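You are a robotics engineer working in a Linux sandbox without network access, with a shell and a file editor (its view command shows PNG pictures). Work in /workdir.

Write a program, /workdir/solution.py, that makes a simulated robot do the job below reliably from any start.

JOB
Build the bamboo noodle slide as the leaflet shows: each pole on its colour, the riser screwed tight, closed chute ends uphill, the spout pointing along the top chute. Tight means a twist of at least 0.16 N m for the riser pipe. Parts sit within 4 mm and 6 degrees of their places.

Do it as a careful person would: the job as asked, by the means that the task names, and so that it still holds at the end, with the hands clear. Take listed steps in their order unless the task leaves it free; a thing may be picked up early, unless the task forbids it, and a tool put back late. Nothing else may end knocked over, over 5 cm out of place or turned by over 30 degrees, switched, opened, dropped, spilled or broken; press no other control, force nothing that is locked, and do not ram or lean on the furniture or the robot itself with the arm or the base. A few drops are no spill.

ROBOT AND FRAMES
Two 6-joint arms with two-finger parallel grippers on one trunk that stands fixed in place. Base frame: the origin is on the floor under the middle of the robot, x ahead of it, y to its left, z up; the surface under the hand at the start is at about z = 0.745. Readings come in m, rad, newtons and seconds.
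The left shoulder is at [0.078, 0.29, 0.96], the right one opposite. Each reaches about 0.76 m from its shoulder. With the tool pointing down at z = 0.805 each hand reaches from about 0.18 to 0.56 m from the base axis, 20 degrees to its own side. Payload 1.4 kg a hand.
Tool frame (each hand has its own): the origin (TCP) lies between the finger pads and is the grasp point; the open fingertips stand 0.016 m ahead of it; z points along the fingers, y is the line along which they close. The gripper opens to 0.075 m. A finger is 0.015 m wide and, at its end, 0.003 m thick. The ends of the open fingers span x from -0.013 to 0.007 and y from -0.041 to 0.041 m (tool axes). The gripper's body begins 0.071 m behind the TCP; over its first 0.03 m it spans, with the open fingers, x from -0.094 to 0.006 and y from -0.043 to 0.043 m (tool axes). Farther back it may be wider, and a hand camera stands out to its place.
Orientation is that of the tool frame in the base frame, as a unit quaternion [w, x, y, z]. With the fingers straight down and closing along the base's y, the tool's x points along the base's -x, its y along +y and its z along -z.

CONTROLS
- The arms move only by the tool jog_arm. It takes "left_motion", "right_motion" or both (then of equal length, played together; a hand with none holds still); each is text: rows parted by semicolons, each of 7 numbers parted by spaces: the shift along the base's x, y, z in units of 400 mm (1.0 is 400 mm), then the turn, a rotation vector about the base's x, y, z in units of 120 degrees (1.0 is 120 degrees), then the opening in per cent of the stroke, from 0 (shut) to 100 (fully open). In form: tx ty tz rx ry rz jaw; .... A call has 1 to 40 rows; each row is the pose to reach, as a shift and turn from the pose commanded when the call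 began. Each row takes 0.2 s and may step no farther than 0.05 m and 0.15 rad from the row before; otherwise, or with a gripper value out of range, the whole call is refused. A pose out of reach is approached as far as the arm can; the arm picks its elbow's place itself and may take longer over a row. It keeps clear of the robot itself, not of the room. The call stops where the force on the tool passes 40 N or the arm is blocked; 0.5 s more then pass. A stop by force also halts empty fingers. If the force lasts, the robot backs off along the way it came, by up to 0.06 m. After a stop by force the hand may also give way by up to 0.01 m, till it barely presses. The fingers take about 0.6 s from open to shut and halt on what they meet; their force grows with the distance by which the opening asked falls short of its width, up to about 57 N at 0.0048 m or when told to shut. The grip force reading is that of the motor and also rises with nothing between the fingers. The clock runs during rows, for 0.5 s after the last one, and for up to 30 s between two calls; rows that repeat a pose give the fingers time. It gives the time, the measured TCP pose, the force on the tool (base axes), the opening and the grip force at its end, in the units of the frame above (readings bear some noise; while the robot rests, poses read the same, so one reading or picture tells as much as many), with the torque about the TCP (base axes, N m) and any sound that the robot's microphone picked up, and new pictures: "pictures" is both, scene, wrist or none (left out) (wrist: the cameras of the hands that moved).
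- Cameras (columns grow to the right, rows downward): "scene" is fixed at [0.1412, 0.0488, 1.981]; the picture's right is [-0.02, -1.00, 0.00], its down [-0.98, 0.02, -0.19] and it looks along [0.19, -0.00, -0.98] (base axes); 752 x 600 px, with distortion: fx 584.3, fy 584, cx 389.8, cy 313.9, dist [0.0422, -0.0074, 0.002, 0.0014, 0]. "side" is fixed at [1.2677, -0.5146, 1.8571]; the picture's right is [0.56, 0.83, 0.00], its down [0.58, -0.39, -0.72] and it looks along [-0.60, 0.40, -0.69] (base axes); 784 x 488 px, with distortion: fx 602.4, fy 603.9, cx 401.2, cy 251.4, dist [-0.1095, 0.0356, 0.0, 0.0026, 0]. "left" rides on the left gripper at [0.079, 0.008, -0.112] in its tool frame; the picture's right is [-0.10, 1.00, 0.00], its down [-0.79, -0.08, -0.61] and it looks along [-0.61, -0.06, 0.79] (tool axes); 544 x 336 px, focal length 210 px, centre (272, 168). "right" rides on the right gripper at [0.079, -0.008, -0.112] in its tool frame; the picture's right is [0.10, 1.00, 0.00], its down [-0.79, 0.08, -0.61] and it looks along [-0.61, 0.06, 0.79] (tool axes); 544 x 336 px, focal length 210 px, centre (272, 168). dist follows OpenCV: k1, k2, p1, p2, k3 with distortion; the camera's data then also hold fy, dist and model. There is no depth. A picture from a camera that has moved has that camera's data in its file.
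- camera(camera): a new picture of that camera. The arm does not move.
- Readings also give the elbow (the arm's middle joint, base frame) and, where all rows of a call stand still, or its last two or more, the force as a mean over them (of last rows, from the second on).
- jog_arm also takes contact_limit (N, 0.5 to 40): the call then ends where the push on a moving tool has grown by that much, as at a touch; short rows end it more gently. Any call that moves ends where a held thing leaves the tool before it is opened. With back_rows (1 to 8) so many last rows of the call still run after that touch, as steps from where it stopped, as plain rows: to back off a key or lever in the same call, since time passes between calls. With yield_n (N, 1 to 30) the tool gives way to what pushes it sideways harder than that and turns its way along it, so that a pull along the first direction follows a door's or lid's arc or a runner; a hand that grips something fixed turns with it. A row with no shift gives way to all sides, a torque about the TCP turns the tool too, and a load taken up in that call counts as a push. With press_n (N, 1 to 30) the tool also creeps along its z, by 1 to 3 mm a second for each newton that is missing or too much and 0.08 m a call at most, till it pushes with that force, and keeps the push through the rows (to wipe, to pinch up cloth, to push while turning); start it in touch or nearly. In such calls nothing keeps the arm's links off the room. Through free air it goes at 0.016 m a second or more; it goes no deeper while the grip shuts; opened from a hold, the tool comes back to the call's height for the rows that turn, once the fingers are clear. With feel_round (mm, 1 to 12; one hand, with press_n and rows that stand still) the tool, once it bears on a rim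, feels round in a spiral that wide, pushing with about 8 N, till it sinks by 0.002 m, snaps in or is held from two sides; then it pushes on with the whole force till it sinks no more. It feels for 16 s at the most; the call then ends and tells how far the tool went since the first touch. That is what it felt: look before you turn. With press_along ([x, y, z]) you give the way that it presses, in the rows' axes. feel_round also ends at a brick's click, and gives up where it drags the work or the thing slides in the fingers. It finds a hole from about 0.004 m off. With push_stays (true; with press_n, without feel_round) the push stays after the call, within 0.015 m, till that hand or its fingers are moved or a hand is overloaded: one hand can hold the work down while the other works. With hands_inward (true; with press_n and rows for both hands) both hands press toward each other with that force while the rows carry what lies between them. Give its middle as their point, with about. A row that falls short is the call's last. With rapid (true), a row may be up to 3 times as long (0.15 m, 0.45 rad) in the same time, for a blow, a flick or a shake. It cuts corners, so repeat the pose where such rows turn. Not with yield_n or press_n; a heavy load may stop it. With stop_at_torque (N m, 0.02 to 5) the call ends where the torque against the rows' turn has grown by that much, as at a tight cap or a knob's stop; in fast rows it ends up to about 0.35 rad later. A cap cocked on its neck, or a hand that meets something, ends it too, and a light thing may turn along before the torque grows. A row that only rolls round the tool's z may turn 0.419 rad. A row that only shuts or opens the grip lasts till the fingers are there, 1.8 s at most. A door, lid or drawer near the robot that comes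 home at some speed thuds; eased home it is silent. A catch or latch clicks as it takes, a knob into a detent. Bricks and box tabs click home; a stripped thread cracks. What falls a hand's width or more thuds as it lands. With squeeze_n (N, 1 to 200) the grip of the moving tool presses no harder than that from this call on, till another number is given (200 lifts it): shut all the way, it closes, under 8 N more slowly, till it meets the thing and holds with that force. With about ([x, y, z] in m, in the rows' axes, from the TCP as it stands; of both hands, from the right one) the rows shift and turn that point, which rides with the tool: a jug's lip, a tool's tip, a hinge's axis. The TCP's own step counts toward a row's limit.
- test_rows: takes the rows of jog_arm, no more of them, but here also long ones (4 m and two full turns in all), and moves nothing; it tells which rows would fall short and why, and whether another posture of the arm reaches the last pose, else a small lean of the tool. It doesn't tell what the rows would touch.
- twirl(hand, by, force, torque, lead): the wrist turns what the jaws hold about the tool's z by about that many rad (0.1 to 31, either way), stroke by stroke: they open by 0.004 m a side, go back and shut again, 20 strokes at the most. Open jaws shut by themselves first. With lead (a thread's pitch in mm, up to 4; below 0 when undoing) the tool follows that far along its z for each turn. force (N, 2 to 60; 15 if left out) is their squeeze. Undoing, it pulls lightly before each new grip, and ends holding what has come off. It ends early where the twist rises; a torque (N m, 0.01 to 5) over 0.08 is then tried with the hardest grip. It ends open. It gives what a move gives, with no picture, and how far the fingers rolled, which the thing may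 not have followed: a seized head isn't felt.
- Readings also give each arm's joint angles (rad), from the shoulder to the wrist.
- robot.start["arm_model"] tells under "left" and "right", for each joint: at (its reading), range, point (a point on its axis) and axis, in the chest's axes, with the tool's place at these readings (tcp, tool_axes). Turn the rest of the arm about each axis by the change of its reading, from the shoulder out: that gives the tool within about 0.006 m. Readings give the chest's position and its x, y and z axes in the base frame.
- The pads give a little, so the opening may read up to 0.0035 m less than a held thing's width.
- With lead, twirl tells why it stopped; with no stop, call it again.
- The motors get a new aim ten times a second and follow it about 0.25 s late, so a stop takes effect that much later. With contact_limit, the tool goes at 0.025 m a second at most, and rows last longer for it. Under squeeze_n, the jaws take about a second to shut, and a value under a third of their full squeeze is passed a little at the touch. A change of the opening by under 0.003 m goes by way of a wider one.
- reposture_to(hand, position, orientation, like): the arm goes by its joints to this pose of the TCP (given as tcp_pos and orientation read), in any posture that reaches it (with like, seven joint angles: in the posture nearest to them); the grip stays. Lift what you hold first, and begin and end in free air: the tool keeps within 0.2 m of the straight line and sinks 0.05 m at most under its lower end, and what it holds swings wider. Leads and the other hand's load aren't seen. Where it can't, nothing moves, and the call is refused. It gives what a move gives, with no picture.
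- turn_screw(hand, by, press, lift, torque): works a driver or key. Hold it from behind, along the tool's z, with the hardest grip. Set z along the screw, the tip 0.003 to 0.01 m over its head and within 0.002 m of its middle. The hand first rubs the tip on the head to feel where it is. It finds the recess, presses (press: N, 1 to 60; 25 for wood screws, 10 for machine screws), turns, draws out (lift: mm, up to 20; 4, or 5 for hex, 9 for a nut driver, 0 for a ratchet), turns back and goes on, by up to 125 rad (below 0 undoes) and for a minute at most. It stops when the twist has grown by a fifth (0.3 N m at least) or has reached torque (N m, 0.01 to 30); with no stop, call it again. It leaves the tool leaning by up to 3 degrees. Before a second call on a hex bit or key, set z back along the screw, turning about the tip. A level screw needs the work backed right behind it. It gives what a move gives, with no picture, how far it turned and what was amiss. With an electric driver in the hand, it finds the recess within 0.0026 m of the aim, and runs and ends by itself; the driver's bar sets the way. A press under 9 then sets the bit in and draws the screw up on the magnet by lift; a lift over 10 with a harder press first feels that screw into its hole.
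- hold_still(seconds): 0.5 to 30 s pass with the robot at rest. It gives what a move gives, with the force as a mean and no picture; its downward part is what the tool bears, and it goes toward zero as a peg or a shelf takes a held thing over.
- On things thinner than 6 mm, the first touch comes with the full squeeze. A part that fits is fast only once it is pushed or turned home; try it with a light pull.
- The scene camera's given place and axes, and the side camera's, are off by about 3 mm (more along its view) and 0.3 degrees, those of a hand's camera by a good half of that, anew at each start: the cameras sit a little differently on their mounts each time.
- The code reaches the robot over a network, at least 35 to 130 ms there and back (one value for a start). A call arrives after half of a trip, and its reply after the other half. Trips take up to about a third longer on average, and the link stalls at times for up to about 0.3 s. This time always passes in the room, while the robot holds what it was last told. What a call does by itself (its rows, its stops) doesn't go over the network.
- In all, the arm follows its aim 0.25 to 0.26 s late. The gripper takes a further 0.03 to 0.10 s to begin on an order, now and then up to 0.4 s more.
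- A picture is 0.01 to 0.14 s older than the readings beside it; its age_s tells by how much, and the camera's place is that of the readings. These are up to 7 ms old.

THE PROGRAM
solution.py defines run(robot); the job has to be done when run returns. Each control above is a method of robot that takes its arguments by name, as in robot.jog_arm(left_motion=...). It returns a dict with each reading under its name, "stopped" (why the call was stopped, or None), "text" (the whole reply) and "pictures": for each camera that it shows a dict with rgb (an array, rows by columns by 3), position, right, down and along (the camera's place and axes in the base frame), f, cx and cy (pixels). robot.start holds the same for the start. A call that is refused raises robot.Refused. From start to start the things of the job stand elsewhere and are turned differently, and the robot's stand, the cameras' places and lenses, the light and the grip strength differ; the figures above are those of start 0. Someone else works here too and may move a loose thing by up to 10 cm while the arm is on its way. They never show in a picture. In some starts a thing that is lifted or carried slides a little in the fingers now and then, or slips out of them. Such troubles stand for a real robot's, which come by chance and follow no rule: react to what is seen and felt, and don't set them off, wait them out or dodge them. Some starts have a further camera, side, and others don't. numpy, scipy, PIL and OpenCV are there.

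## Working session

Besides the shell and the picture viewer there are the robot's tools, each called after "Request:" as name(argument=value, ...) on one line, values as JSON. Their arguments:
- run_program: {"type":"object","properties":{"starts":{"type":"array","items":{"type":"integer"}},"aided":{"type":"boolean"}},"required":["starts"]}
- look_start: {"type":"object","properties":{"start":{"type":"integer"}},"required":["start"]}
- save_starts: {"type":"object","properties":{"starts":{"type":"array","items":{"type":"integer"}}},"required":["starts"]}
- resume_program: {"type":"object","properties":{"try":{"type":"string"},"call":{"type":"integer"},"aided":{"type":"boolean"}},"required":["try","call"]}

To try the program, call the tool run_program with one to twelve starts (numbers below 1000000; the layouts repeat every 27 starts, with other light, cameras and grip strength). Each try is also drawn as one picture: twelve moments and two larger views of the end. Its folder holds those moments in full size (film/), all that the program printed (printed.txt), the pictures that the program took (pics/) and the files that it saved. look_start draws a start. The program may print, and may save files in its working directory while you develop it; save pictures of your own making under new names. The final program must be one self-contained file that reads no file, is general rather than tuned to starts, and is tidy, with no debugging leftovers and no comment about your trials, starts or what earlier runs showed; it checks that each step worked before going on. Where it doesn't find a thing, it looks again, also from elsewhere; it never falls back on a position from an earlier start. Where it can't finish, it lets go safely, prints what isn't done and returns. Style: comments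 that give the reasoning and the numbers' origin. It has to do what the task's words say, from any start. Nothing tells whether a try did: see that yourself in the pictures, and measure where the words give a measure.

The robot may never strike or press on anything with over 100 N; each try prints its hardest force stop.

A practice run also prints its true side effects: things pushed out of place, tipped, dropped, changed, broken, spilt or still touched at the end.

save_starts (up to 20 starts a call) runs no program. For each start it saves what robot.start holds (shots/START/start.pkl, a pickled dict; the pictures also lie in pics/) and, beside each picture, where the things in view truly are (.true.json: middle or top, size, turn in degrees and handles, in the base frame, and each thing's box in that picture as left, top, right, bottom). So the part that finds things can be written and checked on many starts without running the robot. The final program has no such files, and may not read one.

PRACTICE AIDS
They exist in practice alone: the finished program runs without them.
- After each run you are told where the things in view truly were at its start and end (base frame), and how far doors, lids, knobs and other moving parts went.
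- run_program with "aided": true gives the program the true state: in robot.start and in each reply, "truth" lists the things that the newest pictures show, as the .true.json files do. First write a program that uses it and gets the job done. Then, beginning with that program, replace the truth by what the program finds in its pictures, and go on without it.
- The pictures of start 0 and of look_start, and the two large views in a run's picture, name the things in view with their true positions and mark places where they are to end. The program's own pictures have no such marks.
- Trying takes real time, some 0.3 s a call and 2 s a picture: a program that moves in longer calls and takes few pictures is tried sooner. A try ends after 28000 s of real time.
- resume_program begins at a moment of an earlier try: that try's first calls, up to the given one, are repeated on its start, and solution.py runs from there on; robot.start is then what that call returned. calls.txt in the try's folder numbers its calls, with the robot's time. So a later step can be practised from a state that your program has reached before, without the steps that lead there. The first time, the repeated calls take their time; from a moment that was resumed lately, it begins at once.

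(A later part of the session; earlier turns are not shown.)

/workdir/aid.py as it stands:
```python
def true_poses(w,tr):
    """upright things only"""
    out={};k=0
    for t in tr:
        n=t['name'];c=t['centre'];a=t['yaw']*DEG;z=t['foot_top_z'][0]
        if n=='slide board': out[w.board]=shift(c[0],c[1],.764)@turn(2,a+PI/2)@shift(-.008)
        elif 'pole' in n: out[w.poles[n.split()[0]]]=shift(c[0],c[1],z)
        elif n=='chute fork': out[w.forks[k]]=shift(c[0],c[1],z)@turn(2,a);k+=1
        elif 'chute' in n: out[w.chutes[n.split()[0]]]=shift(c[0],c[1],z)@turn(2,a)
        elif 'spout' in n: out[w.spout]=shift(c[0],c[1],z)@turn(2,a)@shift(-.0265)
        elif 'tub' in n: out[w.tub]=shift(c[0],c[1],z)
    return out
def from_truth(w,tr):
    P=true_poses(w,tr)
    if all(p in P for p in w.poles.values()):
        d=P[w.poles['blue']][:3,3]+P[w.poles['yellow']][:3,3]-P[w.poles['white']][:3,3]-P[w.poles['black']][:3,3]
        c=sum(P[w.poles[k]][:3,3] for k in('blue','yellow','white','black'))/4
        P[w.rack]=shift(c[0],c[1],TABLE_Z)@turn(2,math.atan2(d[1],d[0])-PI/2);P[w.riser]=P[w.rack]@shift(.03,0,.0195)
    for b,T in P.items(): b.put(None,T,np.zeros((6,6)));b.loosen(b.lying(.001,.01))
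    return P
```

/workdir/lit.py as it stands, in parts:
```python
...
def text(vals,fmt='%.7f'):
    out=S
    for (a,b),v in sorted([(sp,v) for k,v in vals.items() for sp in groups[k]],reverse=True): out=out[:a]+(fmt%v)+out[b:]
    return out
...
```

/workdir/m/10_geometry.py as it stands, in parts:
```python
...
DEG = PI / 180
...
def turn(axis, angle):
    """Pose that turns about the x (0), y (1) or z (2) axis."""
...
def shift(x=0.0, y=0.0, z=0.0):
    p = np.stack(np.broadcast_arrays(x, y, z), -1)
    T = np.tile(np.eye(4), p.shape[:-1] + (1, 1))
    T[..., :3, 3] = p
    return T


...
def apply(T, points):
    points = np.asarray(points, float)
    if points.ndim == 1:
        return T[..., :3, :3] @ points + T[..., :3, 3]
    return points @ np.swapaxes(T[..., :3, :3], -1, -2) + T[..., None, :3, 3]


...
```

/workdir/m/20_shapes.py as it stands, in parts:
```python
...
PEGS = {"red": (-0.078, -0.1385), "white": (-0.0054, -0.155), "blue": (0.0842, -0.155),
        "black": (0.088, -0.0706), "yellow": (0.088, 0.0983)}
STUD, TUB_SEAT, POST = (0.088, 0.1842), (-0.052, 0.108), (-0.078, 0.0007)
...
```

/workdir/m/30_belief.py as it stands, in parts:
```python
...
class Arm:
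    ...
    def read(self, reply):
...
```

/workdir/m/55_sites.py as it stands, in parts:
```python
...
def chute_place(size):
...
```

Request:
run_program(starts=[110,111,112,113,114,115,116,117,118,119,120,121])

```text
start 110: the program ran to its end; ended at 1694 s after 985 calls; force stops 0; side effects: none; picture: runs/027_start110/film.png
truly, at the start (base frame, m): slide board middle [0.298, 0.053, 0.803], turned -88.0 degrees; medium chute middle [0.291, 0.41, 0.757], turned -179.0 degrees; short chute middle [0.268, 0.327, 0.757], turned -179.0 degrees; long chute middle [0.404, 0.506, 0.757], turned 170.0 degrees; red banded pole middle [0.441, -0.265, 0.808], turned -98.0 degrees; chute fork middle [0.337, -0.272, 0.765], turned 100.0 degrees; blue banded pole middle [0.449, -0.206, 0.836], turned -98.0 degrees; chute fork middle [0.51, -0.062, 0.765], turned -167.0 degrees; white banded pole middle [0.433, -0.325, 0.831], turned -98.0 degrees; chute fork middle [0.341, -0.208, 0.765], turned 92.0 degrees; yellow banded pole middle [0.509, -0.214, 0.87], turned -98.0 degrees; chute fork middle [0.314, -0.403, 0.765], turned -101.0 degrees; black banded pole middle [0.492, -0.333, 0.859], turned -98.0 degrees; chute fork middle [0.473, -0.395, 0.765], turned 90.0 degrees; bamboo spout middle [0.223, -0.407, 0.762], turned 65.0 degrees; wooden tub middle [0.21, -0.274, 0.769], turned -96.0 degrees
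truly, at the end (base frame, m): slide board middle [0.308, 0.054, 0.803], turned -88.0 degrees; medium chute middle [0.225, -0.001, 0.859], turned 92.0 degrees; short chute middle [0.33, -0.1, 0.919], turned -178.0 degrees; long chute middle [0.388, 0.059, 0.981], turned -88.0 degrees; red banded pole middle [0.228, -0.087, 0.808], turned -103.0 degrees; chute fork middle [0.301, -0.102, 0.904], turned -178.0 degrees; blue banded pole middle [0.39, -0.098, 0.836], turned -59.0 degrees; chute fork middle [0.384, 0.155, 0.981], turned -88.0 degrees; white banded pole middle [0.301, -0.101, 0.831], turned -88.0 degrees; chute fork middle [0.228, -0.087, 0.858], turned 92.0 degrees; yellow banded pole middle [0.384, 0.155, 0.87], turned -13.0 degrees; chute fork middle [0.39, -0.097, 0.915], turned -178.0 degrees; black banded pole middle [0.391, -0.013, 0.859], turned -88.0 degrees; chute fork middle [0.391, -0.013, 0.961], turned 93.0 degrees; bamboo spout middle [0.382, 0.215, 1.048], turned -88.0 degrees; wooden tub middle [0.245, 0.159, 0.789], turned -68.0 degrees
it cannot be seen how the strainer lies in the hand
the slide is built

start 111: the program ran to its end; ended at 1560 s after 898 calls; force stops 0; side effects: none; picture: runs/027_start111/film.png
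truly, at the start (base frame, m): slide board middle [0.349, 0.117, 0.803], turned -89.0 degrees; medium chute middle [0.36, 0.455, 0.757], turned -180.0 degrees; short chute middle [0.305, 0.37, 0.757], turned -180.0 degrees; long chute middle [0.372, 0.551, 0.757], turned 169.0 degrees; red banded pole middle [0.475, -0.23, 0.808], turned -90.0 degrees; chute fork middle [0.609, -0.362, 0.765], turned -166.0 degrees; blue banded pole middle [0.475, -0.17, 0.836], turned -90.0 degrees; chute fork middle [0.554, -0.085, 0.765], turned -144.0 degrees; white banded pole middle [0.475, -0.29, 0.831], turned -90.0 degrees; chute fork middle [0.67, -0.153, 0.765], turned -67.0 degrees; yellow banded pole middle [0.535, -0.17, 0.87], turned -90.0 degrees; chute fork middle [0.42, -0.182, 0.765], turned 4.0 degrees; black banded pole middle [0.535, -0.29, 0.859], turned -90.0 degrees; chute fork middle [0.665, -0.217, 0.765], turned 80.0 degrees; bamboo spout middle [0.281, -0.385, 0.762], turned -14.0 degrees; wooden tub middle [0.299, -0.263, 0.769], turned -84.0 degrees
truly, at the end (base frame, m): slide board middle [0.349, 0.117, 0.803], turned -89.0 degrees; medium chute middle [0.262, 0.062, 0.859], turned 90.0 degrees; short chute middle [0.367, -0.039, 0.919], turned -179.0 degrees; long chute middle [0.429, 0.119, 0.981], turned -89.0 degrees; red banded pole middle [0.265, -0.022, 0.808], turned 0.0 degrees; chute fork middle [0.264, -0.022, 0.858], turned -89.0 degrees; blue banded pole middle [0.427, -0.037, 0.836], turned 15.0 degrees; chute fork middle [0.428, 0.216, 0.981], turned -90.0 degrees; white banded pole middle [0.337, -0.038, 0.831], turned 30.0 degrees; chute fork middle [0.338, -0.039, 0.904], turned 0.0 degrees; yellow banded pole middle [0.428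, 0.216, 0.87], turned -14.0 degrees; chute fork middle [0.43, 0.048, 0.961], turned -89.0 degrees; black banded pole middle [0.43, 0.048, 0.859], turned -90.0 degrees; chute fork middle [0.427, -0.037, 0.915], turned -179.0 degrees; bamboo spout middle [0.428, 0.275, 1.048], turned -87.0 degrees; wooden tub middle [0.288, 0.223, 0.789], turned -80.0 degrees
the slide is built

start 112: the program ran to its end; ended at 1566 s after 889 calls; force stops 0; side effects: none; picture: runs/027_start112/film.png
truly, at the start (base frame, m): slide board middle [0.336, 0.008, 0.803], turned -86.0 degrees; medium chute middle [0.36, 0.355, 0.757], turned -180.0 degrees; short chute middle [0.29, 0.28, 0.757], turned 180.0 degrees; long chute middle [0.456, 0.478, 0.757], turned -160.0 degrees; red banded pole middle [0.508, -0.326, 0.808], turned -91.0 degrees; chute fork middle [0.528, -0.067, 0.765], turned -155.0 degrees; blue banded pole middle [0.509, -0.266, 0.836], turned -91.0 degrees; chute fork middle [0.397, -0.258, 0.765], turned -127.0 degrees; white banded pole middle [0.507, -0.386, 0.831], turned -91.0 degrees; chute fork middle [0.427, -0.342, 0.765], turned -66.0 degrees; yellow banded pole middle [0.569, -0.267, 0.87], turned -91.0 degrees; chute fork middle [0.4, -0.419, 0.765], turned 136.0 degrees; black banded pole middle [0.567, -0.387, 0.859], turned -91.0 degrees; chute fork middle [0.606, -0.459, 0.765], turned 68.0 degrees; bamboo spout middle [0.256, -0.44, 0.762], turned 169.0 degrees; wooden tub middle [0.257, -0.305, 0.769], turned -86.0 degrees
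truly, at the end (base frame, m): slide board middle [0.336, 0.008, 0.803], turned -86.0 degrees; medium chute middle [0.254, -0.05, 0.859], turned 94.0 degrees; short chute middle [0.364, -0.146, 0.919], turned -176.0 degrees; long chute middle [0.416, 0.015, 0.981], turned -86.0 degrees; red banded pole middle [0.261, -0.136, 0.808], turned 19.0 degrees; chute fork middle [0.409, 0.112, 0.981], turned -85.0 degrees; blue banded pole middle [0.424, -0.141, 0.836], turned -56.0 degrees; chute fork middle [0.335, -0.147, 0.904], turned 4.0 degrees; white banded pole middle [0.335, -0.147, 0.831], turned 34.0 degrees; chute fork middle [0.424, -0.14, 0.915], turned 4.0 degrees; yellow banded pole middle [0.409, 0.112, 0.87], turned -10.0 degrees; chute fork middle [0.422, -0.055, 0.961], turned 94.0 degrees; black banded pole middle [0.422, -0.056, 0.859], turned -86.0 degrees; chute fork middle [0.262, -0.136, 0.858], turned 94.0 degrees; bamboo spout middle [0.405, 0.171, 1.048], turned -85.0 degrees; wooden tub middle [0.269, 0.112, 0.789], turned -22.0 degrees
the slide is built

start 113: the program ran to its end; ended at 1651 s after 944 calls; force stops 0; side effects: none; picture: runs/027_start113/film.png
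truly, at the start (base frame, m): slide board middle [0.288, 0.04, 0.803], turned -89.0 degrees; medium chute middle [0.312, 0.427, 0.757], turned -180.0 degrees; short chute middle [0.31, 0.328, 0.757], turned -169.0 degrees; long chute middle [0.309, 0.531, 0.757], turned -167.0 degrees; red banded pole middle [0.425, -0.28, 0.808], turned -90.0 degrees; chute fork middle [0.351, -0.253, 0.765], turned -10.0 degrees; blue banded pole middle [0.425, -0.22, 0.836], turned -90.0 degrees; chute fork middle [0.484, 0.042, 0.765], turned 145.0 degrees; white banded pole middle [0.425, -0.34, 0.831], turned -90.0 degrees; chute fork middle [0.566, -0.418, 0.765], turned 41.0 degrees; yellow banded pole middle [0.485, -0.22, 0.87], turned -90.0 degrees; chute fork middle [0.32, -0.397, 0.765], turned -3.0 degrees; black banded pole middle [0.485, -0.34, 0.859], turned -90.0 degrees; chute fork middle [0.396, -0.415, 0.765], turned 5.0 degrees; bamboo spout middle [0.208, -0.431, 0.762], turned 18.0 degrees; wooden tub middle [0.207, -0.283, 0.769], turned -91.0 degrees
truly, at the end (base frame, m): slide board middle [0.31, 0.04, 0.803], turned -88.0 degrees; medium chute middle [0.225, -0.015, 0.859], turned 91.0 degrees; short chute middle [0.329, -0.114, 0.919], turned -179.0 degrees; long chute middle [0.39, 0.044, 0.981], turned -89.0 degrees; red banded pole middle [0.228, -0.101, 0.808], turned 121.0 degrees; chute fork middle [0.301, -0.115, 0.904], turned 2.0 degrees; blue banded pole middle [0.39, -0.113, 0.836], turned -59.0 degrees; chute fork middle [0.387, 0.14, 0.981], turned -89.0 degrees; white banded pole middle [0.301, -0.115, 0.831], turned -89.0 degrees; chute fork middle [0.227, -0.1, 0.858], turned 92.0 degrees; yellow banded pole middle [0.387,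 0.14, 0.87], turned -14.0 degrees; chute fork middle [0.392, -0.028, 0.961], turned 91.0 degrees; black banded pole middle [0.392, -0.028, 0.859], turned -89.0 degrees; chute fork middle [0.39, -0.112, 0.915], turned 1.0 degrees; bamboo spout middle [0.386, 0.199, 1.048], turned -88.0 degrees; wooden tub middle [0.246, 0.145, 0.789], turned -22.0 degrees
the slide is built

start 114: the program ran to its end; ended at 1878 s after 1036 calls; force stops 0; side effects: none; picture: runs/027_start114/film.png
truly, at the start (base frame, m): slide board middle [0.304, 0.004, 0.803], turned -93.0 degrees; medium chute middle [0.314, 0.344, 0.757], turned -179.0 degrees; short chute middle [0.267, 0.263, 0.757], turned -180.0 degrees; long chute middle [0.406, 0.447, 0.757], turned -176.0 degrees; red banded pole middle [0.434, -0.366, 0.808], turned -99.0 degrees; chute fork middle [0.387, -0.243, 0.765], turned -93.0 degrees; blue banded pole middle [0.443, -0.306, 0.836], turned -99.0 degrees; chute fork middle [0.336, -0.311, 0.765], turned -18.0 degrees; white banded pole middle [0.424, -0.425, 0.831], turned -99.0 degrees; chute fork middle [0.495, -0.158, 0.765], turned -46.0 degrees; yellow banded pole middle [0.503, -0.316, 0.87], turned -99.0 degrees; chute fork middle [0.316, -0.435, 0.765], turned -67.0 degrees; black banded pole middle [0.483, -0.435, 0.859], turned -99.0 degrees; chute fork middle [0.684, -0.306, 0.765], turned -167.0 degrees; bamboo spout middle [0.217, -0.451, 0.762], turned -8.0 degrees; wooden tub middle [0.219, -0.315, 0.769], turned -91.0 degrees
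truly, at the end (base frame, m): slide board middle [0.305, 0.004, 0.803], turned -93.0 degrees; medium chute middle [0.216, -0.045, 0.859], turned 87.0 degrees; short chute middle [0.313, -0.152, 0.919], turned 177.0 degrees; long chute middle [0.384, 0.001, 0.981], turned -93.0 degrees; chute fork middle [0.284, -0.149, 0.904], turned 177.0 degrees; blue banded pole middle [0.373, -0.154, 0.836], turned -92.0 degrees; chute fork middle [0.382, -0.07, 0.961], turned -93.0 degrees; white banded pole middle [0.284, -0.15, 0.831], turned 57.0 degrees; chute fork middle [0.374, -0.154, 0.915], turned -2.0 degrees; yellow banded pole middle [0.389, 0.099, 0.87], turned -17.0 degrees; chute fork middle [0.39, 0.099, 0.981], turned -93.0 degrees; black banded pole middle [0.382, -0.07, 0.859], turned -92.0 degrees; chute fork middle [0.213, -0.13, 0.858], turned -92.0 degrees; bamboo spout middle [0.393, 0.158, 1.048], turned -92.0 degrees; wooden tub middle [0.249, 0.114, 0.789], turned -32.0 degrees; noodle basket middle [0.25, 0.116, 0.803], turned 72.0 degrees
the fork does not lie well in the fingers
the fork has moved
the short chute is not where it was
the long chute did not stay where it was put
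the long chute did not stay where it was put
the slide is built

start 115: the program ran to its end; ended at 1522 s after 840 calls; force stops 0; side effects: none; picture: runs/027_start115/film.png
truly, at the start (base frame, m): slide board middle [0.344, -0.001, 0.803], turned -95.0 degrees; medium chute middle [0.341, 0.359, 0.757], turned 177.0 degrees; short chute middle [0.342, 0.264, 0.757], turned 179.0 degrees; long chute middle [0.44, 0.467, 0.757], turned 170.0 degrees; red banded pole middle [0.485, -0.357, 0.808], turned -95.0 degrees; chute fork middle [0.692, -0.357, 0.765], turned -28.0 degrees; blue banded pole middle [0.49, -0.297, 0.836], turned -95.0 degrees; chute fork middle [0.64, -0.336, 0.765], turned 179.0 degrees; white banded pole middle [0.48, -0.417, 0.831], turned -95.0 degrees; chute fork middle [0.555, -0.185, 0.765], turned 98.0 degrees; yellow banded pole middle [0.549, -0.302, 0.87], turned -95.0 degrees; chute fork middle [0.303, -0.481, 0.765], turned 69.0 degrees; black banded pole middle [0.54, -0.422, 0.859], turned -95.0 degrees; chute fork middle [0.358, -0.421, 0.765], turned -83.0 degrees; bamboo spout middle [0.242, -0.424, 0.762], turned 5.0 degrees; wooden tub middle [0.28, -0.312, 0.769], turned -86.0 degrees
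truly, at the end (base frame, m): slide board middle [0.345, -0.001, 0.803], turned -95.0 degrees; medium chute middle [0.254, -0.045, 0.859], turned 85.0 degrees; short chute middle [0.346, -0.157, 0.919], turned 175.0 degrees; long chute middle [0.425, -0.007, 0.981], turned -95.0 degrees; red banded pole middle [0.246, -0.131, 0.808], turned 131.0 degrees; chute fork middle [0.246, -0.131, 0.858], turned -94.0 degrees; blue banded pole middle [0.407, -0.162, 0.836], turned -94.0 degrees; chute fork middle [0.318, -0.153, 0.904], turned 175.0 degrees; white banded pole middle [0.318, -0.154, 0.831], turned 70.0 degrees; chute fork middle [0.433, 0.091, 0.981], turned 86.0 degrees; yellow banded pole middle [0.433, 0.091, 0.87], turned -5.0 degrees; chute fork middle [0.407, -0.161, 0.915], turned -5.0 degrees; black banded pole middle [0.418, -0.078, 0.859], turned -95.0 degrees; chute fork middle [0.418, -0.078, 0.961], turned -95.0 degrees; bamboo spout middle [0.438, 0.15, 1.048], turned -95.0 degrees; wooden tub middle [0.295, 0.112, 0.789], turned 124.0 degrees
the slide is built

start 116: the program ran to its end; ended at 1506 s after 857 calls; force stops 0; side effects: none; picture: runs/027_start116/film.png
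truly, at the start (base frame, m): slide board middle [0.338, -0.012, 0.803], turned -90.0 degrees; medium chute middle [0.363, 0.359, 0.757], turned -179.0 degrees; short chute middle [0.293, 0.268, 0.757], turned -172.0 degrees; long chute middle [0.335, 0.484, 0.757], turned -169.0 degrees; red banded pole middle [0.506, -0.329, 0.808], turned -89.0 degrees; chute fork middle [0.525, -0.475, 0.765], turned 41.0 degrees; blue banded pole middle [0.505, -0.269, 0.836], turned -89.0 degrees; chute fork middle [0.547, -0.066, 0.765], turned -36.0 degrees; white banded pole middle [0.506, -0.389, 0.831], turned -89.0 degrees; chute fork middle [0.679, -0.279, 0.765], turned 103.0 degrees; yellow banded pole middle [0.565, -0.268, 0.87], turned -89.0 degrees; chute fork middle [0.388, -0.277, 0.765], turned -88.0 degrees; black banded pole middle [0.566, -0.388, 0.859], turned -89.0 degrees; chute fork middle [0.356, -0.485, 0.765], turned -80.0 degrees; bamboo spout middle [0.43, -0.391, 0.762], turned -60.0 degrees; wooden tub middle [0.258, -0.319, 0.769], turned -93.0 degrees
truly, at the end (base frame, m): slide board middle [0.338, -0.011, 0.803], turned -90.0 degrees; medium chute middle [0.253, -0.063, 0.859], turned 90.0 degrees; short chute middle [0.353, -0.167, 0.919], turned 180.0 degrees; long chute middle [0.417, -0.01, 0.981], turned -90.0 degrees; red banded pole middle [0.251, -0.149, 0.808], turned 30.0 degrees; chute fork middle [0.414, -0.166, 0.915], turned 180.0 degrees; blue banded pole middle [0.413, -0.166, 0.836], turned -90.0 degrees; chute fork middle [0.324, -0.166, 0.904], turned 0.0 degrees; white banded pole middle [0.324, -0.166, 0.831], turned 43.0 degrees; chute fork middle [0.252, -0.148, 0.858], turned 90.0 degrees; yellow banded pole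 middle [0.419, 0.087, 0.87], turned -1.0 degrees; chute fork middle [0.418, -0.081, 0.961], turned -90.0 degrees; black banded pole middle [0.418, -0.082, 0.859], turned -90.0 degrees; chute fork middle [0.419, 0.087, 0.981], turned -90.0 degrees; bamboo spout middle [0.42, 0.145, 1.048], turned -88.0 degrees; wooden tub middle [0.28, 0.097, 0.789], turned 104.0 degrees
the slide is built

start 117: the program ran to its end; ended at 1663 s after 928 calls; force stops 0; side effects: none; picture: runs/027_start117/film.png
truly, at the start (base frame, m): slide board middle [0.287, 0.087, 0.803], turned -93.0 degrees; medium chute middle [0.31, 0.455, 0.757], turned -180.0 degrees; short chute middle [0.314, 0.371, 0.757], turned 172.0 degrees; long chute middle [0.401, 0.54, 0.757], turned 178.0 degrees; red banded pole middle [0.425, -0.23, 0.808], turned -90.0 degrees; chute fork middle [0.468, -0.028, 0.765], turned 11.0 degrees; blue banded pole middle [0.425, -0.17, 0.836], turned -90.0 degrees; chute fork middle [0.331, -0.211, 0.765], turned -167.0 degrees; white banded pole middle [0.425, -0.29, 0.831], turned -90.0 degrees; chute fork middle [0.589, -0.354, 0.765], turned -5.0 degrees; yellow banded pole middle [0.485, -0.17, 0.87], turned -90.0 degrees; chute fork middle [0.327, -0.322, 0.765], turned -60.0 degrees; black banded pole middle [0.485, -0.29, 0.859], turned -90.0 degrees; chute fork middle [0.625, -0.247, 0.765], turned 121.0 degrees; bamboo spout middle [0.221, -0.336, 0.762], turned 75.0 degrees; wooden tub middle [0.208, -0.21, 0.769], turned -90.0 degrees
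truly, at the end (base frame, m): slide board middle [0.314, 0.089, 0.803], turned -92.0 degrees; medium chute middle [0.225, 0.041, 0.859], turned 88.0 degrees; short chute middle [0.323, -0.066, 0.919], turned 177.0 degrees; long chute middle [0.394, 0.087, 0.981], turned -92.0 degrees; red banded pole middle [0.222, -0.045, 0.808], turned 42.0 degrees; chute fork middle [0.397, 0.185, 0.981], turned 87.0 degrees; blue banded pole middle [0.383, -0.069, 0.836], turned -93.0 degrees; chute fork middle [0.391, 0.016, 0.961], turned 88.0 degrees; white banded pole middle [0.294, -0.065, 0.831], turned -92.0 degrees; chute fork middle [0.223, -0.045, 0.858], turned -93.0 degrees; yellow banded pole middle [0.398, 0.184, 0.87], turned -33.0 degrees; chute fork middle [0.384, -0.069, 0.915], turned -5.0 degrees; black banded pole middle [0.391, 0.016, 0.859], turned -92.0 degrees; chute fork middle [0.294, -0.064, 0.904], turned 177.0 degrees; bamboo spout middle [0.401, 0.244, 1.048], turned -92.0 degrees; wooden tub middle [0.259, 0.2, 0.789], turned -121.0 degrees
the slide is built

start 118: the program ran to its end; ended at 1549 s after 904 calls; force stops 0; side effects: none; picture: runs/027_start118/film.png
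truly, at the start (base frame, m): slide board middle [0.284, 0.14, 0.803], turned -91.0 degrees; medium chute middle [0.325, 0.516, 0.757], turned 180.0 degrees; short chute middle [0.296, 0.438, 0.757], turned 176.0 degrees; long chute middle [0.382, 0.626, 0.757], turned 165.0 degrees; red banded pole middle [0.425, -0.18, 0.808], turned -90.0 degrees; chute fork middle [0.512, 0.076, 0.765], turned 70.0 degrees; blue banded pole middle [0.425, -0.12, 0.836], turned -90.0 degrees; chute fork middle [0.567, -0.198, 0.765], turned 93.0 degrees; white banded pole middle [0.425, -0.24, 0.831], turned -90.0 degrees; chute fork middle [0.33, -0.14, 0.765], turned 57.0 degrees; yellow banded pole middle [0.485, -0.12, 0.87], turned -90.0 degrees; chute fork middle [0.379, -0.32, 0.765], turned -108.0 degrees; black banded pole middle [0.485, -0.24, 0.859], turned -90.0 degrees; chute fork middle [0.543, -0.303, 0.765], turned -168.0 degrees; bamboo spout middle [0.268, -0.317, 0.762], turned 15.0 degrees; wooden tub middle [0.208, -0.16, 0.769], turned -90.0 degrees
truly, at the end (base frame, m): slide board middle [0.307, 0.142, 0.803], turned -91.0 degrees; medium chute middle [0.22, 0.092, 0.859], turned 89.0 degrees; short chute middle [0.32, -0.014, 0.919], turned 179.0 degrees; long chute middle [0.386, 0.141, 0.981], turned -91.0 degrees; red banded pole middle [0.218, 0.006, 0.808], turned 74.0 degrees; chute fork middle [0.218, 0.005, 0.858], turned 88.0 degrees; blue banded pole middle [0.38, -0.015, 0.836], turned -62.0 degrees; chute fork middle [0.291, -0.013, 0.904], turned 179.0 degrees; white banded pole middle [0.291, -0.013, 0.831], turned -91.0 degrees; chute fork middle [0.389, 0.238, 0.981], turned 89.0 degrees; yellow banded pole middle [0.389, 0.238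, 0.87], turned 14.0 degrees; chute fork middle [0.386, 0.07, 0.961], turned -91.0 degrees; black banded pole middle [0.386, 0.07, 0.859], turned -91.0 degrees; chute fork middle [0.38, -0.015, 0.915], turned -2.0 degrees; bamboo spout middle [0.39, 0.297, 1.048], turned -91.0 degrees; wooden tub middle [0.248, 0.251, 0.789], turned -11.0 degrees
the slide is built

start 119: the program ran to its end; ended at 1580 s after 892 calls; force stops 0; side effects: none; picture: runs/027_start119/film.png
truly, at the start (base frame, m): slide board middle [0.347, 0.103, 0.803], turned -94.0 degrees; medium chute middle [0.366, 0.466, 0.757], turned -173.0 degrees; short chute middle [0.305, 0.37, 0.757], turned -180.0 degrees; long chute middle [0.331, 0.579, 0.757], turned -176.0 degrees; red banded pole middle [0.487, -0.217, 0.808], turned -89.0 degrees; chute fork middle [0.542, 0.123, 0.765], turned -1.0 degrees; blue banded pole middle [0.485, -0.157, 0.836], turned -89.0 degrees; chute fork middle [0.404, -0.368, 0.765], turned -132.0 degrees; white banded pole middle [0.488, -0.277, 0.831], turned -89.0 degrees; chute fork middle [0.555, -0.041, 0.765], turned 127.0 degrees; yellow banded pole middle [0.545, -0.156, 0.87], turned -89.0 degrees; chute fork middle [0.39, -0.22, 0.765], turned 157.0 degrees; black banded pole middle [0.548, -0.276, 0.859], turned -89.0 degrees; chute fork middle [0.633, -0.301, 0.765], turned 100.0 degrees; bamboo spout middle [0.271, -0.353, 0.762], turned -95.0 degrees; wooden tub middle [0.262, -0.209, 0.769], turned -84.0 degrees
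truly, at the end (base frame, m): slide board middle [0.348, 0.104, 0.803], turned -94.0 degrees; medium chute middle [0.257, 0.058, 0.859], turned 86.0 degrees; short chute middle [0.353, -0.053, 0.919], turned 176.0 degrees; long chute middle [0.429, 0.1, 0.981], turned -93.0 degrees; red banded pole middle [0.252, -0.028, 0.808], turned 101.0 degrees; chute fork middle [0.253, -0.028, 0.858], turned -93.0 degrees; blue banded pole middle [0.413, -0.056, 0.836], turned -94.0 degrees; chute fork middle [0.423, 0.029, 0.961], turned -93.0 degrees; white banded pole middle [0.324, -0.05, 0.831], turned 41.0 degrees; chute fork middle [0.414, -0.055, 0.915], turned 175.0 degrees; yellow banded pole middle [0.434, 0.196, 0.87], turned -63.0 degrees; chute fork middle [0.435, 0.196, 0.981], turned -94.0 degrees; black banded pole middle [0.423, 0.028, 0.859], turned -115.0 degrees; chute fork middle [0.324, -0.049, 0.904], turned 176.0 degrees; bamboo spout middle [0.439, 0.256, 1.048], turned -92.0 degrees; wooden tub middle [0.295, 0.216, 0.789], turned 18.0 degrees
the black pole has left the fingers
the fork is not where it was
the slide is built

start 120: the program ran to its end; ended at 1673 s after 886 calls; force stops 0; side effects: none; picture: runs/027_start120/film.png
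truly, at the start (base frame, m): slide board middle [0.34, 0.094, 0.803], turned -90.0 degrees; medium chute middle [0.359, 0.454, 0.757], turned 176.0 degrees; short chute middle [0.358, 0.356, 0.757], turned 176.0 degrees; long chute middle [0.427, 0.577, 0.757], turned -174.0 degrees; red banded pole middle [0.446, -0.222, 0.808], turned -96.0 degrees; chute fork middle [0.46, -0.368, 0.765], turned -62.0 degrees; blue banded pole middle [0.452, -0.163, 0.836], turned -96.0 degrees; chute fork middle [0.643, -0.183, 0.765], turned -46.0 degrees; white banded pole middle [0.44, -0.282, 0.831], turned -96.0 degrees; chute fork middle [0.677, -0.316, 0.765], turned 49.0 degrees; yellow banded pole middle [0.512, -0.169, 0.87], turned -96.0 degrees; chute fork middle [0.525, -0.065, 0.765], turned -75.0 degrees; black banded pole middle [0.5, -0.288, 0.859], turned -96.0 degrees; chute fork middle [0.366, -0.337, 0.765], turned 6.0 degrees; bamboo spout middle [0.262, -0.329, 0.762], turned 28.0 degrees; wooden tub middle [0.271, -0.204, 0.769], turned -89.0 degrees
truly, at the end (base frame, m): slide board middle [0.339, 0.096, 0.803], turned -90.0 degrees; medium chute middle [0.253, 0.043, 0.859], turned 90.0 degrees; short chute middle [0.356, -0.059, 0.919], turned -180.0 degrees; long chute middle [0.419, 0.097, 0.981], turned -90.0 degrees; red banded pole middle [0.254, -0.042, 0.808], turned -105.0 degrees; chute fork middle [0.42, 0.194, 0.981], turned -90.0 degrees; blue banded pole middle [0.415, -0.059, 0.836], turned -60.0 degrees; chute fork middle [0.326, -0.059, 0.904], turned 1.0 degrees; white banded pole middle [0.326, -0.059, 0.831], turned -120.0 degrees; chute fork middle [0.416, -0.059, 0.915], turned 180.0 degrees; yellow banded pole middle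 [0.419, 0.194, 0.87], turned -15.0 degrees; chute fork middle [0.254, -0.042, 0.858], turned -90.0 degrees; black banded pole middle [0.419, 0.025, 0.859], turned -90.0 degrees; chute fork middle [0.419, 0.026, 0.961], turned 90.0 degrees; bamboo spout middle [0.421, 0.253, 1.048], turned -88.0 degrees; wooden tub middle [0.28, 0.204, 0.789], turned -14.0 degrees
the strainer is not where it was
the slide is built

start 121: the program ran to its end; ended at 1752 s after 979 calls; force stops 0; side effects: none; picture: runs/027_start121/film.png
truly, at the start (base frame, m): slide board middle [0.296, 0.109, 0.803], turned -92.0 degrees; medium chute middle [0.31, 0.455, 0.757], turned -180.0 degrees; short chute middle [0.245, 0.371, 0.757], turned -178.0 degrees; long chute middle [0.332, 0.558, 0.757], turned 171.0 degrees; red banded pole middle [0.424, -0.251, 0.808], turned -91.0 degrees; chute fork middle [0.592, -0.34, 0.765], turned -1.0 degrees; blue banded pole middle [0.425, -0.191, 0.836], turned -91.0 degrees; chute fork middle [0.515, 0.109, 0.765], turned 45.0 degrees; white banded pole middle [0.424, -0.311, 0.831], turned -91.0 degrees; chute fork middle [0.709, -0.109, 0.765], turned 41.0 degrees; yellow banded pole middle [0.485, -0.191, 0.87], turned -91.0 degrees; chute fork middle [0.471, -0.38, 0.765], turned 95.0 degrees; black banded pole middle [0.484, -0.311, 0.859], turned -91.0 degrees; chute fork middle [0.349, -0.197, 0.765], turned 86.0 degrees; bamboo spout middle [0.346, -0.28, 0.762], turned -68.0 degrees; wooden tub middle [0.214, -0.223, 0.769], turned -87.0 degrees
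truly, at the end (base frame, m): slide board middle [0.308, 0.111, 0.803], turned -92.0 degrees; medium chute middle [0.219, 0.062, 0.859], turned 88.0 degrees; short chute middle [0.318, -0.044, 0.919], turned 178.0 degrees; long chute middle [0.389, 0.109, 0.981], turned -92.0 degrees; red banded pole middle [0.217, -0.023, 0.808], turned 72.0 degrees; chute fork middle [0.289, -0.042, 0.904], turned 177.0 degrees; blue banded pole middle [0.378, -0.046, 0.836], turned 12.0 degrees; chute fork middle [0.393, 0.206, 0.981], turned 87.0 degrees; white banded pole middle [0.289, -0.043, 0.831], turned -93.0 degrees; chute fork middle [0.217, -0.023, 0.858], turned 87.0 degrees; yellow banded pole middle [0.393, 0.206, 0.87], turned -32.0 degrees; chute fork middle [0.385, 0.038, 0.961], turned 88.0 degrees; black banded pole middle [0.385, 0.038, 0.859], turned -92.0 degrees; chute fork middle [0.378, -0.046, 0.915], turned 178.0 degrees; bamboo spout middle [0.396, 0.265, 1.048], turned -91.0 degrees; wooden tub middle [0.253, 0.221, 0.789], turned -53.0 degrees
the spout is not where it was
the slide is built
```

```bash
cd /workdir; ls runs/027_start114 runs/027_start114/film; ls runs/027_start114/pics | wc -l; cat runs/027_start114/printed.txt; tail -3 runs/027_start114/calls.txt; ls runs/027_start114/pics | tail -5; df -h /workdir | tail -1
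```

```text
runs/027_start114:
calls.txt
film
film.png
pics
printed.txt
solution.py

runs/027_start114/film:
00_0s.png
01_190s.png
02_414s.png
03_734s.png
04_1075s.png
05_1249s.png
06_1397s.png
07_1478s.png
08_1633s.png
09_1747s.png
10_1774s.png
11_1878s.png
854
the fork does not lie well in the fingers
the fork has moved
the short chute is not where it was
the long chute did not stay where it was put
the long chute did not stay where it was put
the slide is built
1034 1878.0 s jog_arm
1035 1878.1 s camera
1036 1878.3 s camera
996_scene.png
997_side.json
997_side.png
999_right.json
999_right.png
/dev/vda        252G   27G   55G  34% /
```

View /workdir/runs/027_start114/film.png

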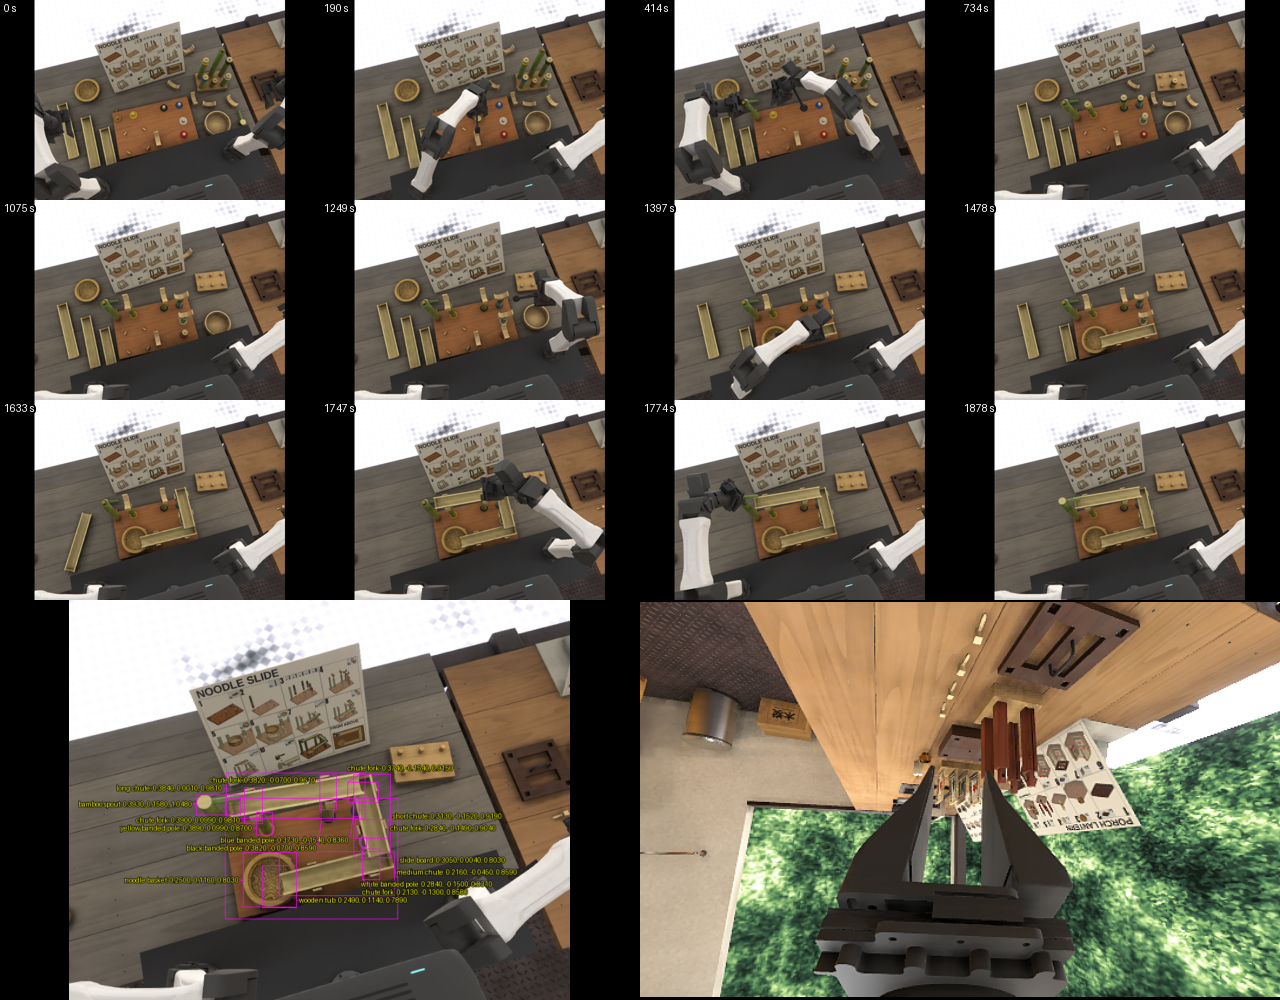

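```bash
cd /workdir; cat > mt.py <<'EOF'
"""mt.py run t0 t1 cols [cams] : montage of a final run's pictures between two robot times"""
import sys,glob,cv2,numpy as np,re
run,t0,t1,cols=sys.argv[1],float(sys.argv[2]),float(sys.argv[3]),int(sys.argv[4]);cams=sys.argv[5].split(',') if len(sys.argv)>5 else None
T={int(l.split()[0]):float(l.split()[1]) for l in open(f'runs/{run}/calls.txt') if l[0].isdigit()}
fs=sorted(glob.glob(f'runs/{run}/pics/*.png'),key=lambda f:int(f.split('/')[-1].split('_')[0]))
ims=[]
for f in fs:
    n,c=f.split('/')[-1][:-4].split('_');n=int(n)
    if n in T and t0<=T[n]<=t1 and (not cams or c in cams):
        im=cv2.imread(f);W=1600//cols;im=cv2.resize(im,(W,W*336//544),interpolation=cv2.INTER_AREA);cv2.putText(im,f'{n} {c} {T[n]:.0f}s',(3,13),0,.45,(0,255,255),1);ims.append(im)
h,w=ims[0].shape[:2];M=np.zeros((h*((len(ims)+cols-1)//cols),w*cols,3),np.uint8)
for k,i in enumerate(ims): M[k//cols*h:k//cols*h+h,k%cols*w:k%cols*w+w]=i
cv2.imwrite('v/m.png',M);print(len(ims))
EOF
python3 mt.py 027_start114 1585 1750 6 left,right
```

```text
21
```

View /workdir/v/m.png

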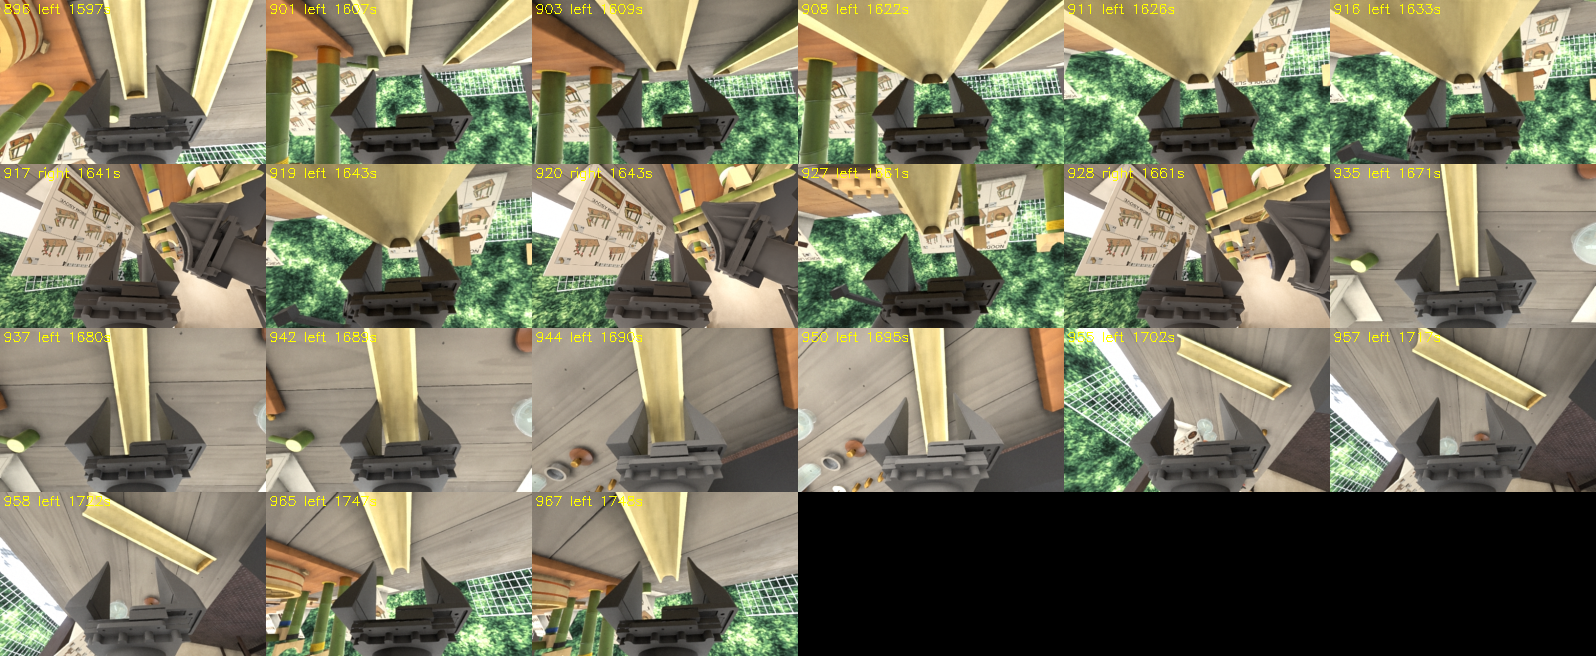

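```bash
cd /workdir; ls runs/027_start114/pics | sed 's/_.*//' | sort -n | tail -1; sed -i 's/if n in T and t0<=T\[n\]<=t1 and/if t0<=n<=t1 and/; s/ {T\[n\]:.0f}s//' mt.py; python3 mt.py 027_start114 968 1030 6
```

```text
1073
31
```

View /workdir/v/m.png

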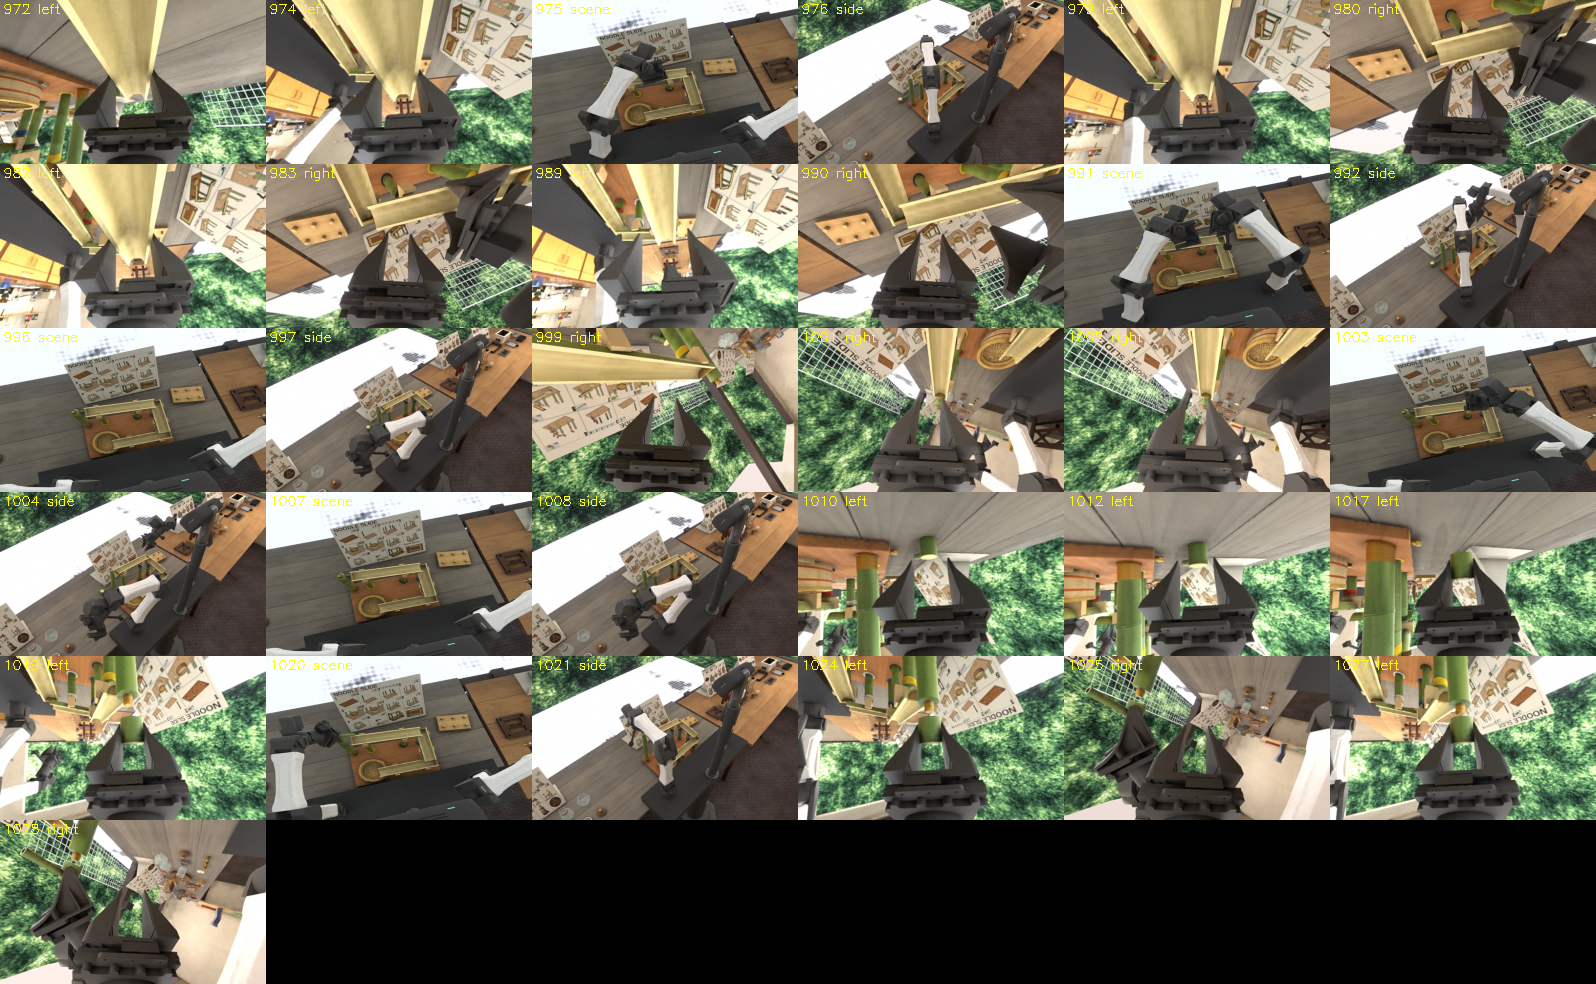

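```bash
cd /workdir; cat > meas.py <<'EOF'
exec(open('/workdir/dev.py').read())
def measure(text):
    print('start  medium short long spout tub  (level miss, mm)   spout turn (deg)')
    for l in text.strip().split('\n'):
        s,*v=map(float,l.split());yaw=v.pop();v=np.array(v).reshape(-1,2)/1000
        A=np.array([PEGS[c] for c in('blue','white','yellow','black')]);B=v[:4]
        a,b=A-A.mean(0),B-B.mean(0);t=math.atan2((a[:,0]*b[:,1]-a[:,1]*b[:,0]).sum(),(a*b).sum())
        T=shift(*B.mean(0))@turn(2,t)@shift(*-A.mean(0))
        want=[apply(T@chute_place(k),(0,0,.012)) for k in('medium','short','long')]+[apply(T,(STUD[0],STUD[1]-.0265,0)),apply(T,(*TUB_SEAT,0))]
        print(int(s),['%.1f'%(1e3*math.dist(w[:2],p)) for w,p in zip(want,v[4:])],'%.1f'%(yaw+90-t/DEG))
if __name__=='__main__': measure(sys.stdin.read())
EOF
python3 meas.py <<'EOF'
110 390 -98 301 -101 384 155 391 -13 225 -1 330 -100 388 59 382 215 245 159 -88
111 427 -37 337 -38 428 216 430 48 262 62 367 -39 429 119 428 275 288 223 -87
112 424 -141 335 -147 409 112 422 -56 254 -50 364 -146 416 15 405 171 269 112 -85
113 390 -113 301 -115 387 140 392 -28 225 -15 329 -114 390 44 386 199 246 145 -88
114 373 -154 284 -150 389 99 382 -70 216 -45 313 -152 384 1 393 158 249 114 -92
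115 407 -162 318 -154 433 91 418 -78 254 -45 346 -157 425 -7 438 150 295 112 -95
116 413 -166 324 -166 419 87 418 -82 253 -63 353 -167 417 -10 420 145 280 97 -88
117 383 -69 294 -65 398 184 391 16 225 41 323 -66 394 87 401 244 259 200 -92
118 380 -15 291 -13 389 238 386 70 220 92 320 -14 386 141 390 297 248 251 -91
119 413 -56 324 -50 434 196 423 28 257 58 353 -53 429 100 439 256 295 216 -92
120 415 -59 326 -59 419 194 419 25 253 43 356 -59 419 97 421 253 280 204 -88
121 378 -46 289 -43 393 206 385 38 219 62 318 -44 389 109 396 265 253 221 -91
EOF
python3 - <<'EOF'
import cv2,glob,numpy as np
ims=[]
for s in range(110,122):
    fs=sorted(glob.glob(f'/workdir/runs/027_start{s}/pics/*_scene.png'),key=lambda f:int(f.split('/')[-1].split('_')[0]))
    im=cv2.imread(fs[-1]);a=cv2.imread(fs[0])
    hsv=cv2.cvtColor(im,cv2.COLOR_BGR2HSV);m=((hsv[...,0]>22)&(hsv[...,0]<42)&(hsv[...,1]>70)&(hsv[...,2]>90)).astype(np.uint8)
    m=cv2.dilate(m,np.ones((15,15)));n,lab,st,c=cv2.connectedComponentsWithStats(m);k=1+st[1:,4].argmax();x,y=st[k,0]+st[k,2]//2,st[k,1]+st[k,3]//2;r=int(max(st[k,2:4])*.58)
    im=cv2.getRectSubPix(im,(2*r,int(1.6*r)),(float(x),float(y)));im=cv2.resize((255*(im/255)**.8).astype(np.uint8),(400,320),interpolation=cv2.INTER_CUBIC);cv2.putText(im,str(s),(3,15),0,.55,(0,255,255),2);ims.append(im)
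cv2.imwrite('/workdir/v/m.png',np.vstack([np.hstack(ims[k:k+4]) for k in(0,4,8)]))
EOF
```

```text
start  medium short long spout tub  (level miss, mm)   spout turn (deg)
110 ['0.8', '0.4', '0.1', '0.3', '1.3'] -0.2
111 ['3.1', '1.4', '0.9', '1.0', '1.6'] 2.4
112 ['0.8', '1.0', '1.1', '0.5', '0.5'] 0.7
113 ['1.0', '1.5', '0.2', '1.0', '1.6'] 0.4
114 ['1.8', '1.0', '1.6', '1.1', '1.3'] 0.7
115 ['0.6', '1.5', '1.4', '0.4', '0.8'] -0.0
116 ['1.5', '1.2', '1.4', '1.5', '1.1'] 2.4
117 ['0.9', '0.5', '0.8', '0.6', '0.4'] 0.5
118 ['0.4', '0.5', '1.5', '0.8', '1.3'] 0.1
119 ['1.4', '1.0', '1.4', '0.9', '0.5'] 1.9
120 ['1.1', '0.7', '0.7', '2.0', '1.0'] 2.0
121 ['2.2', '0.2', '1.1', '1.1', '1.1'] 1.4
```

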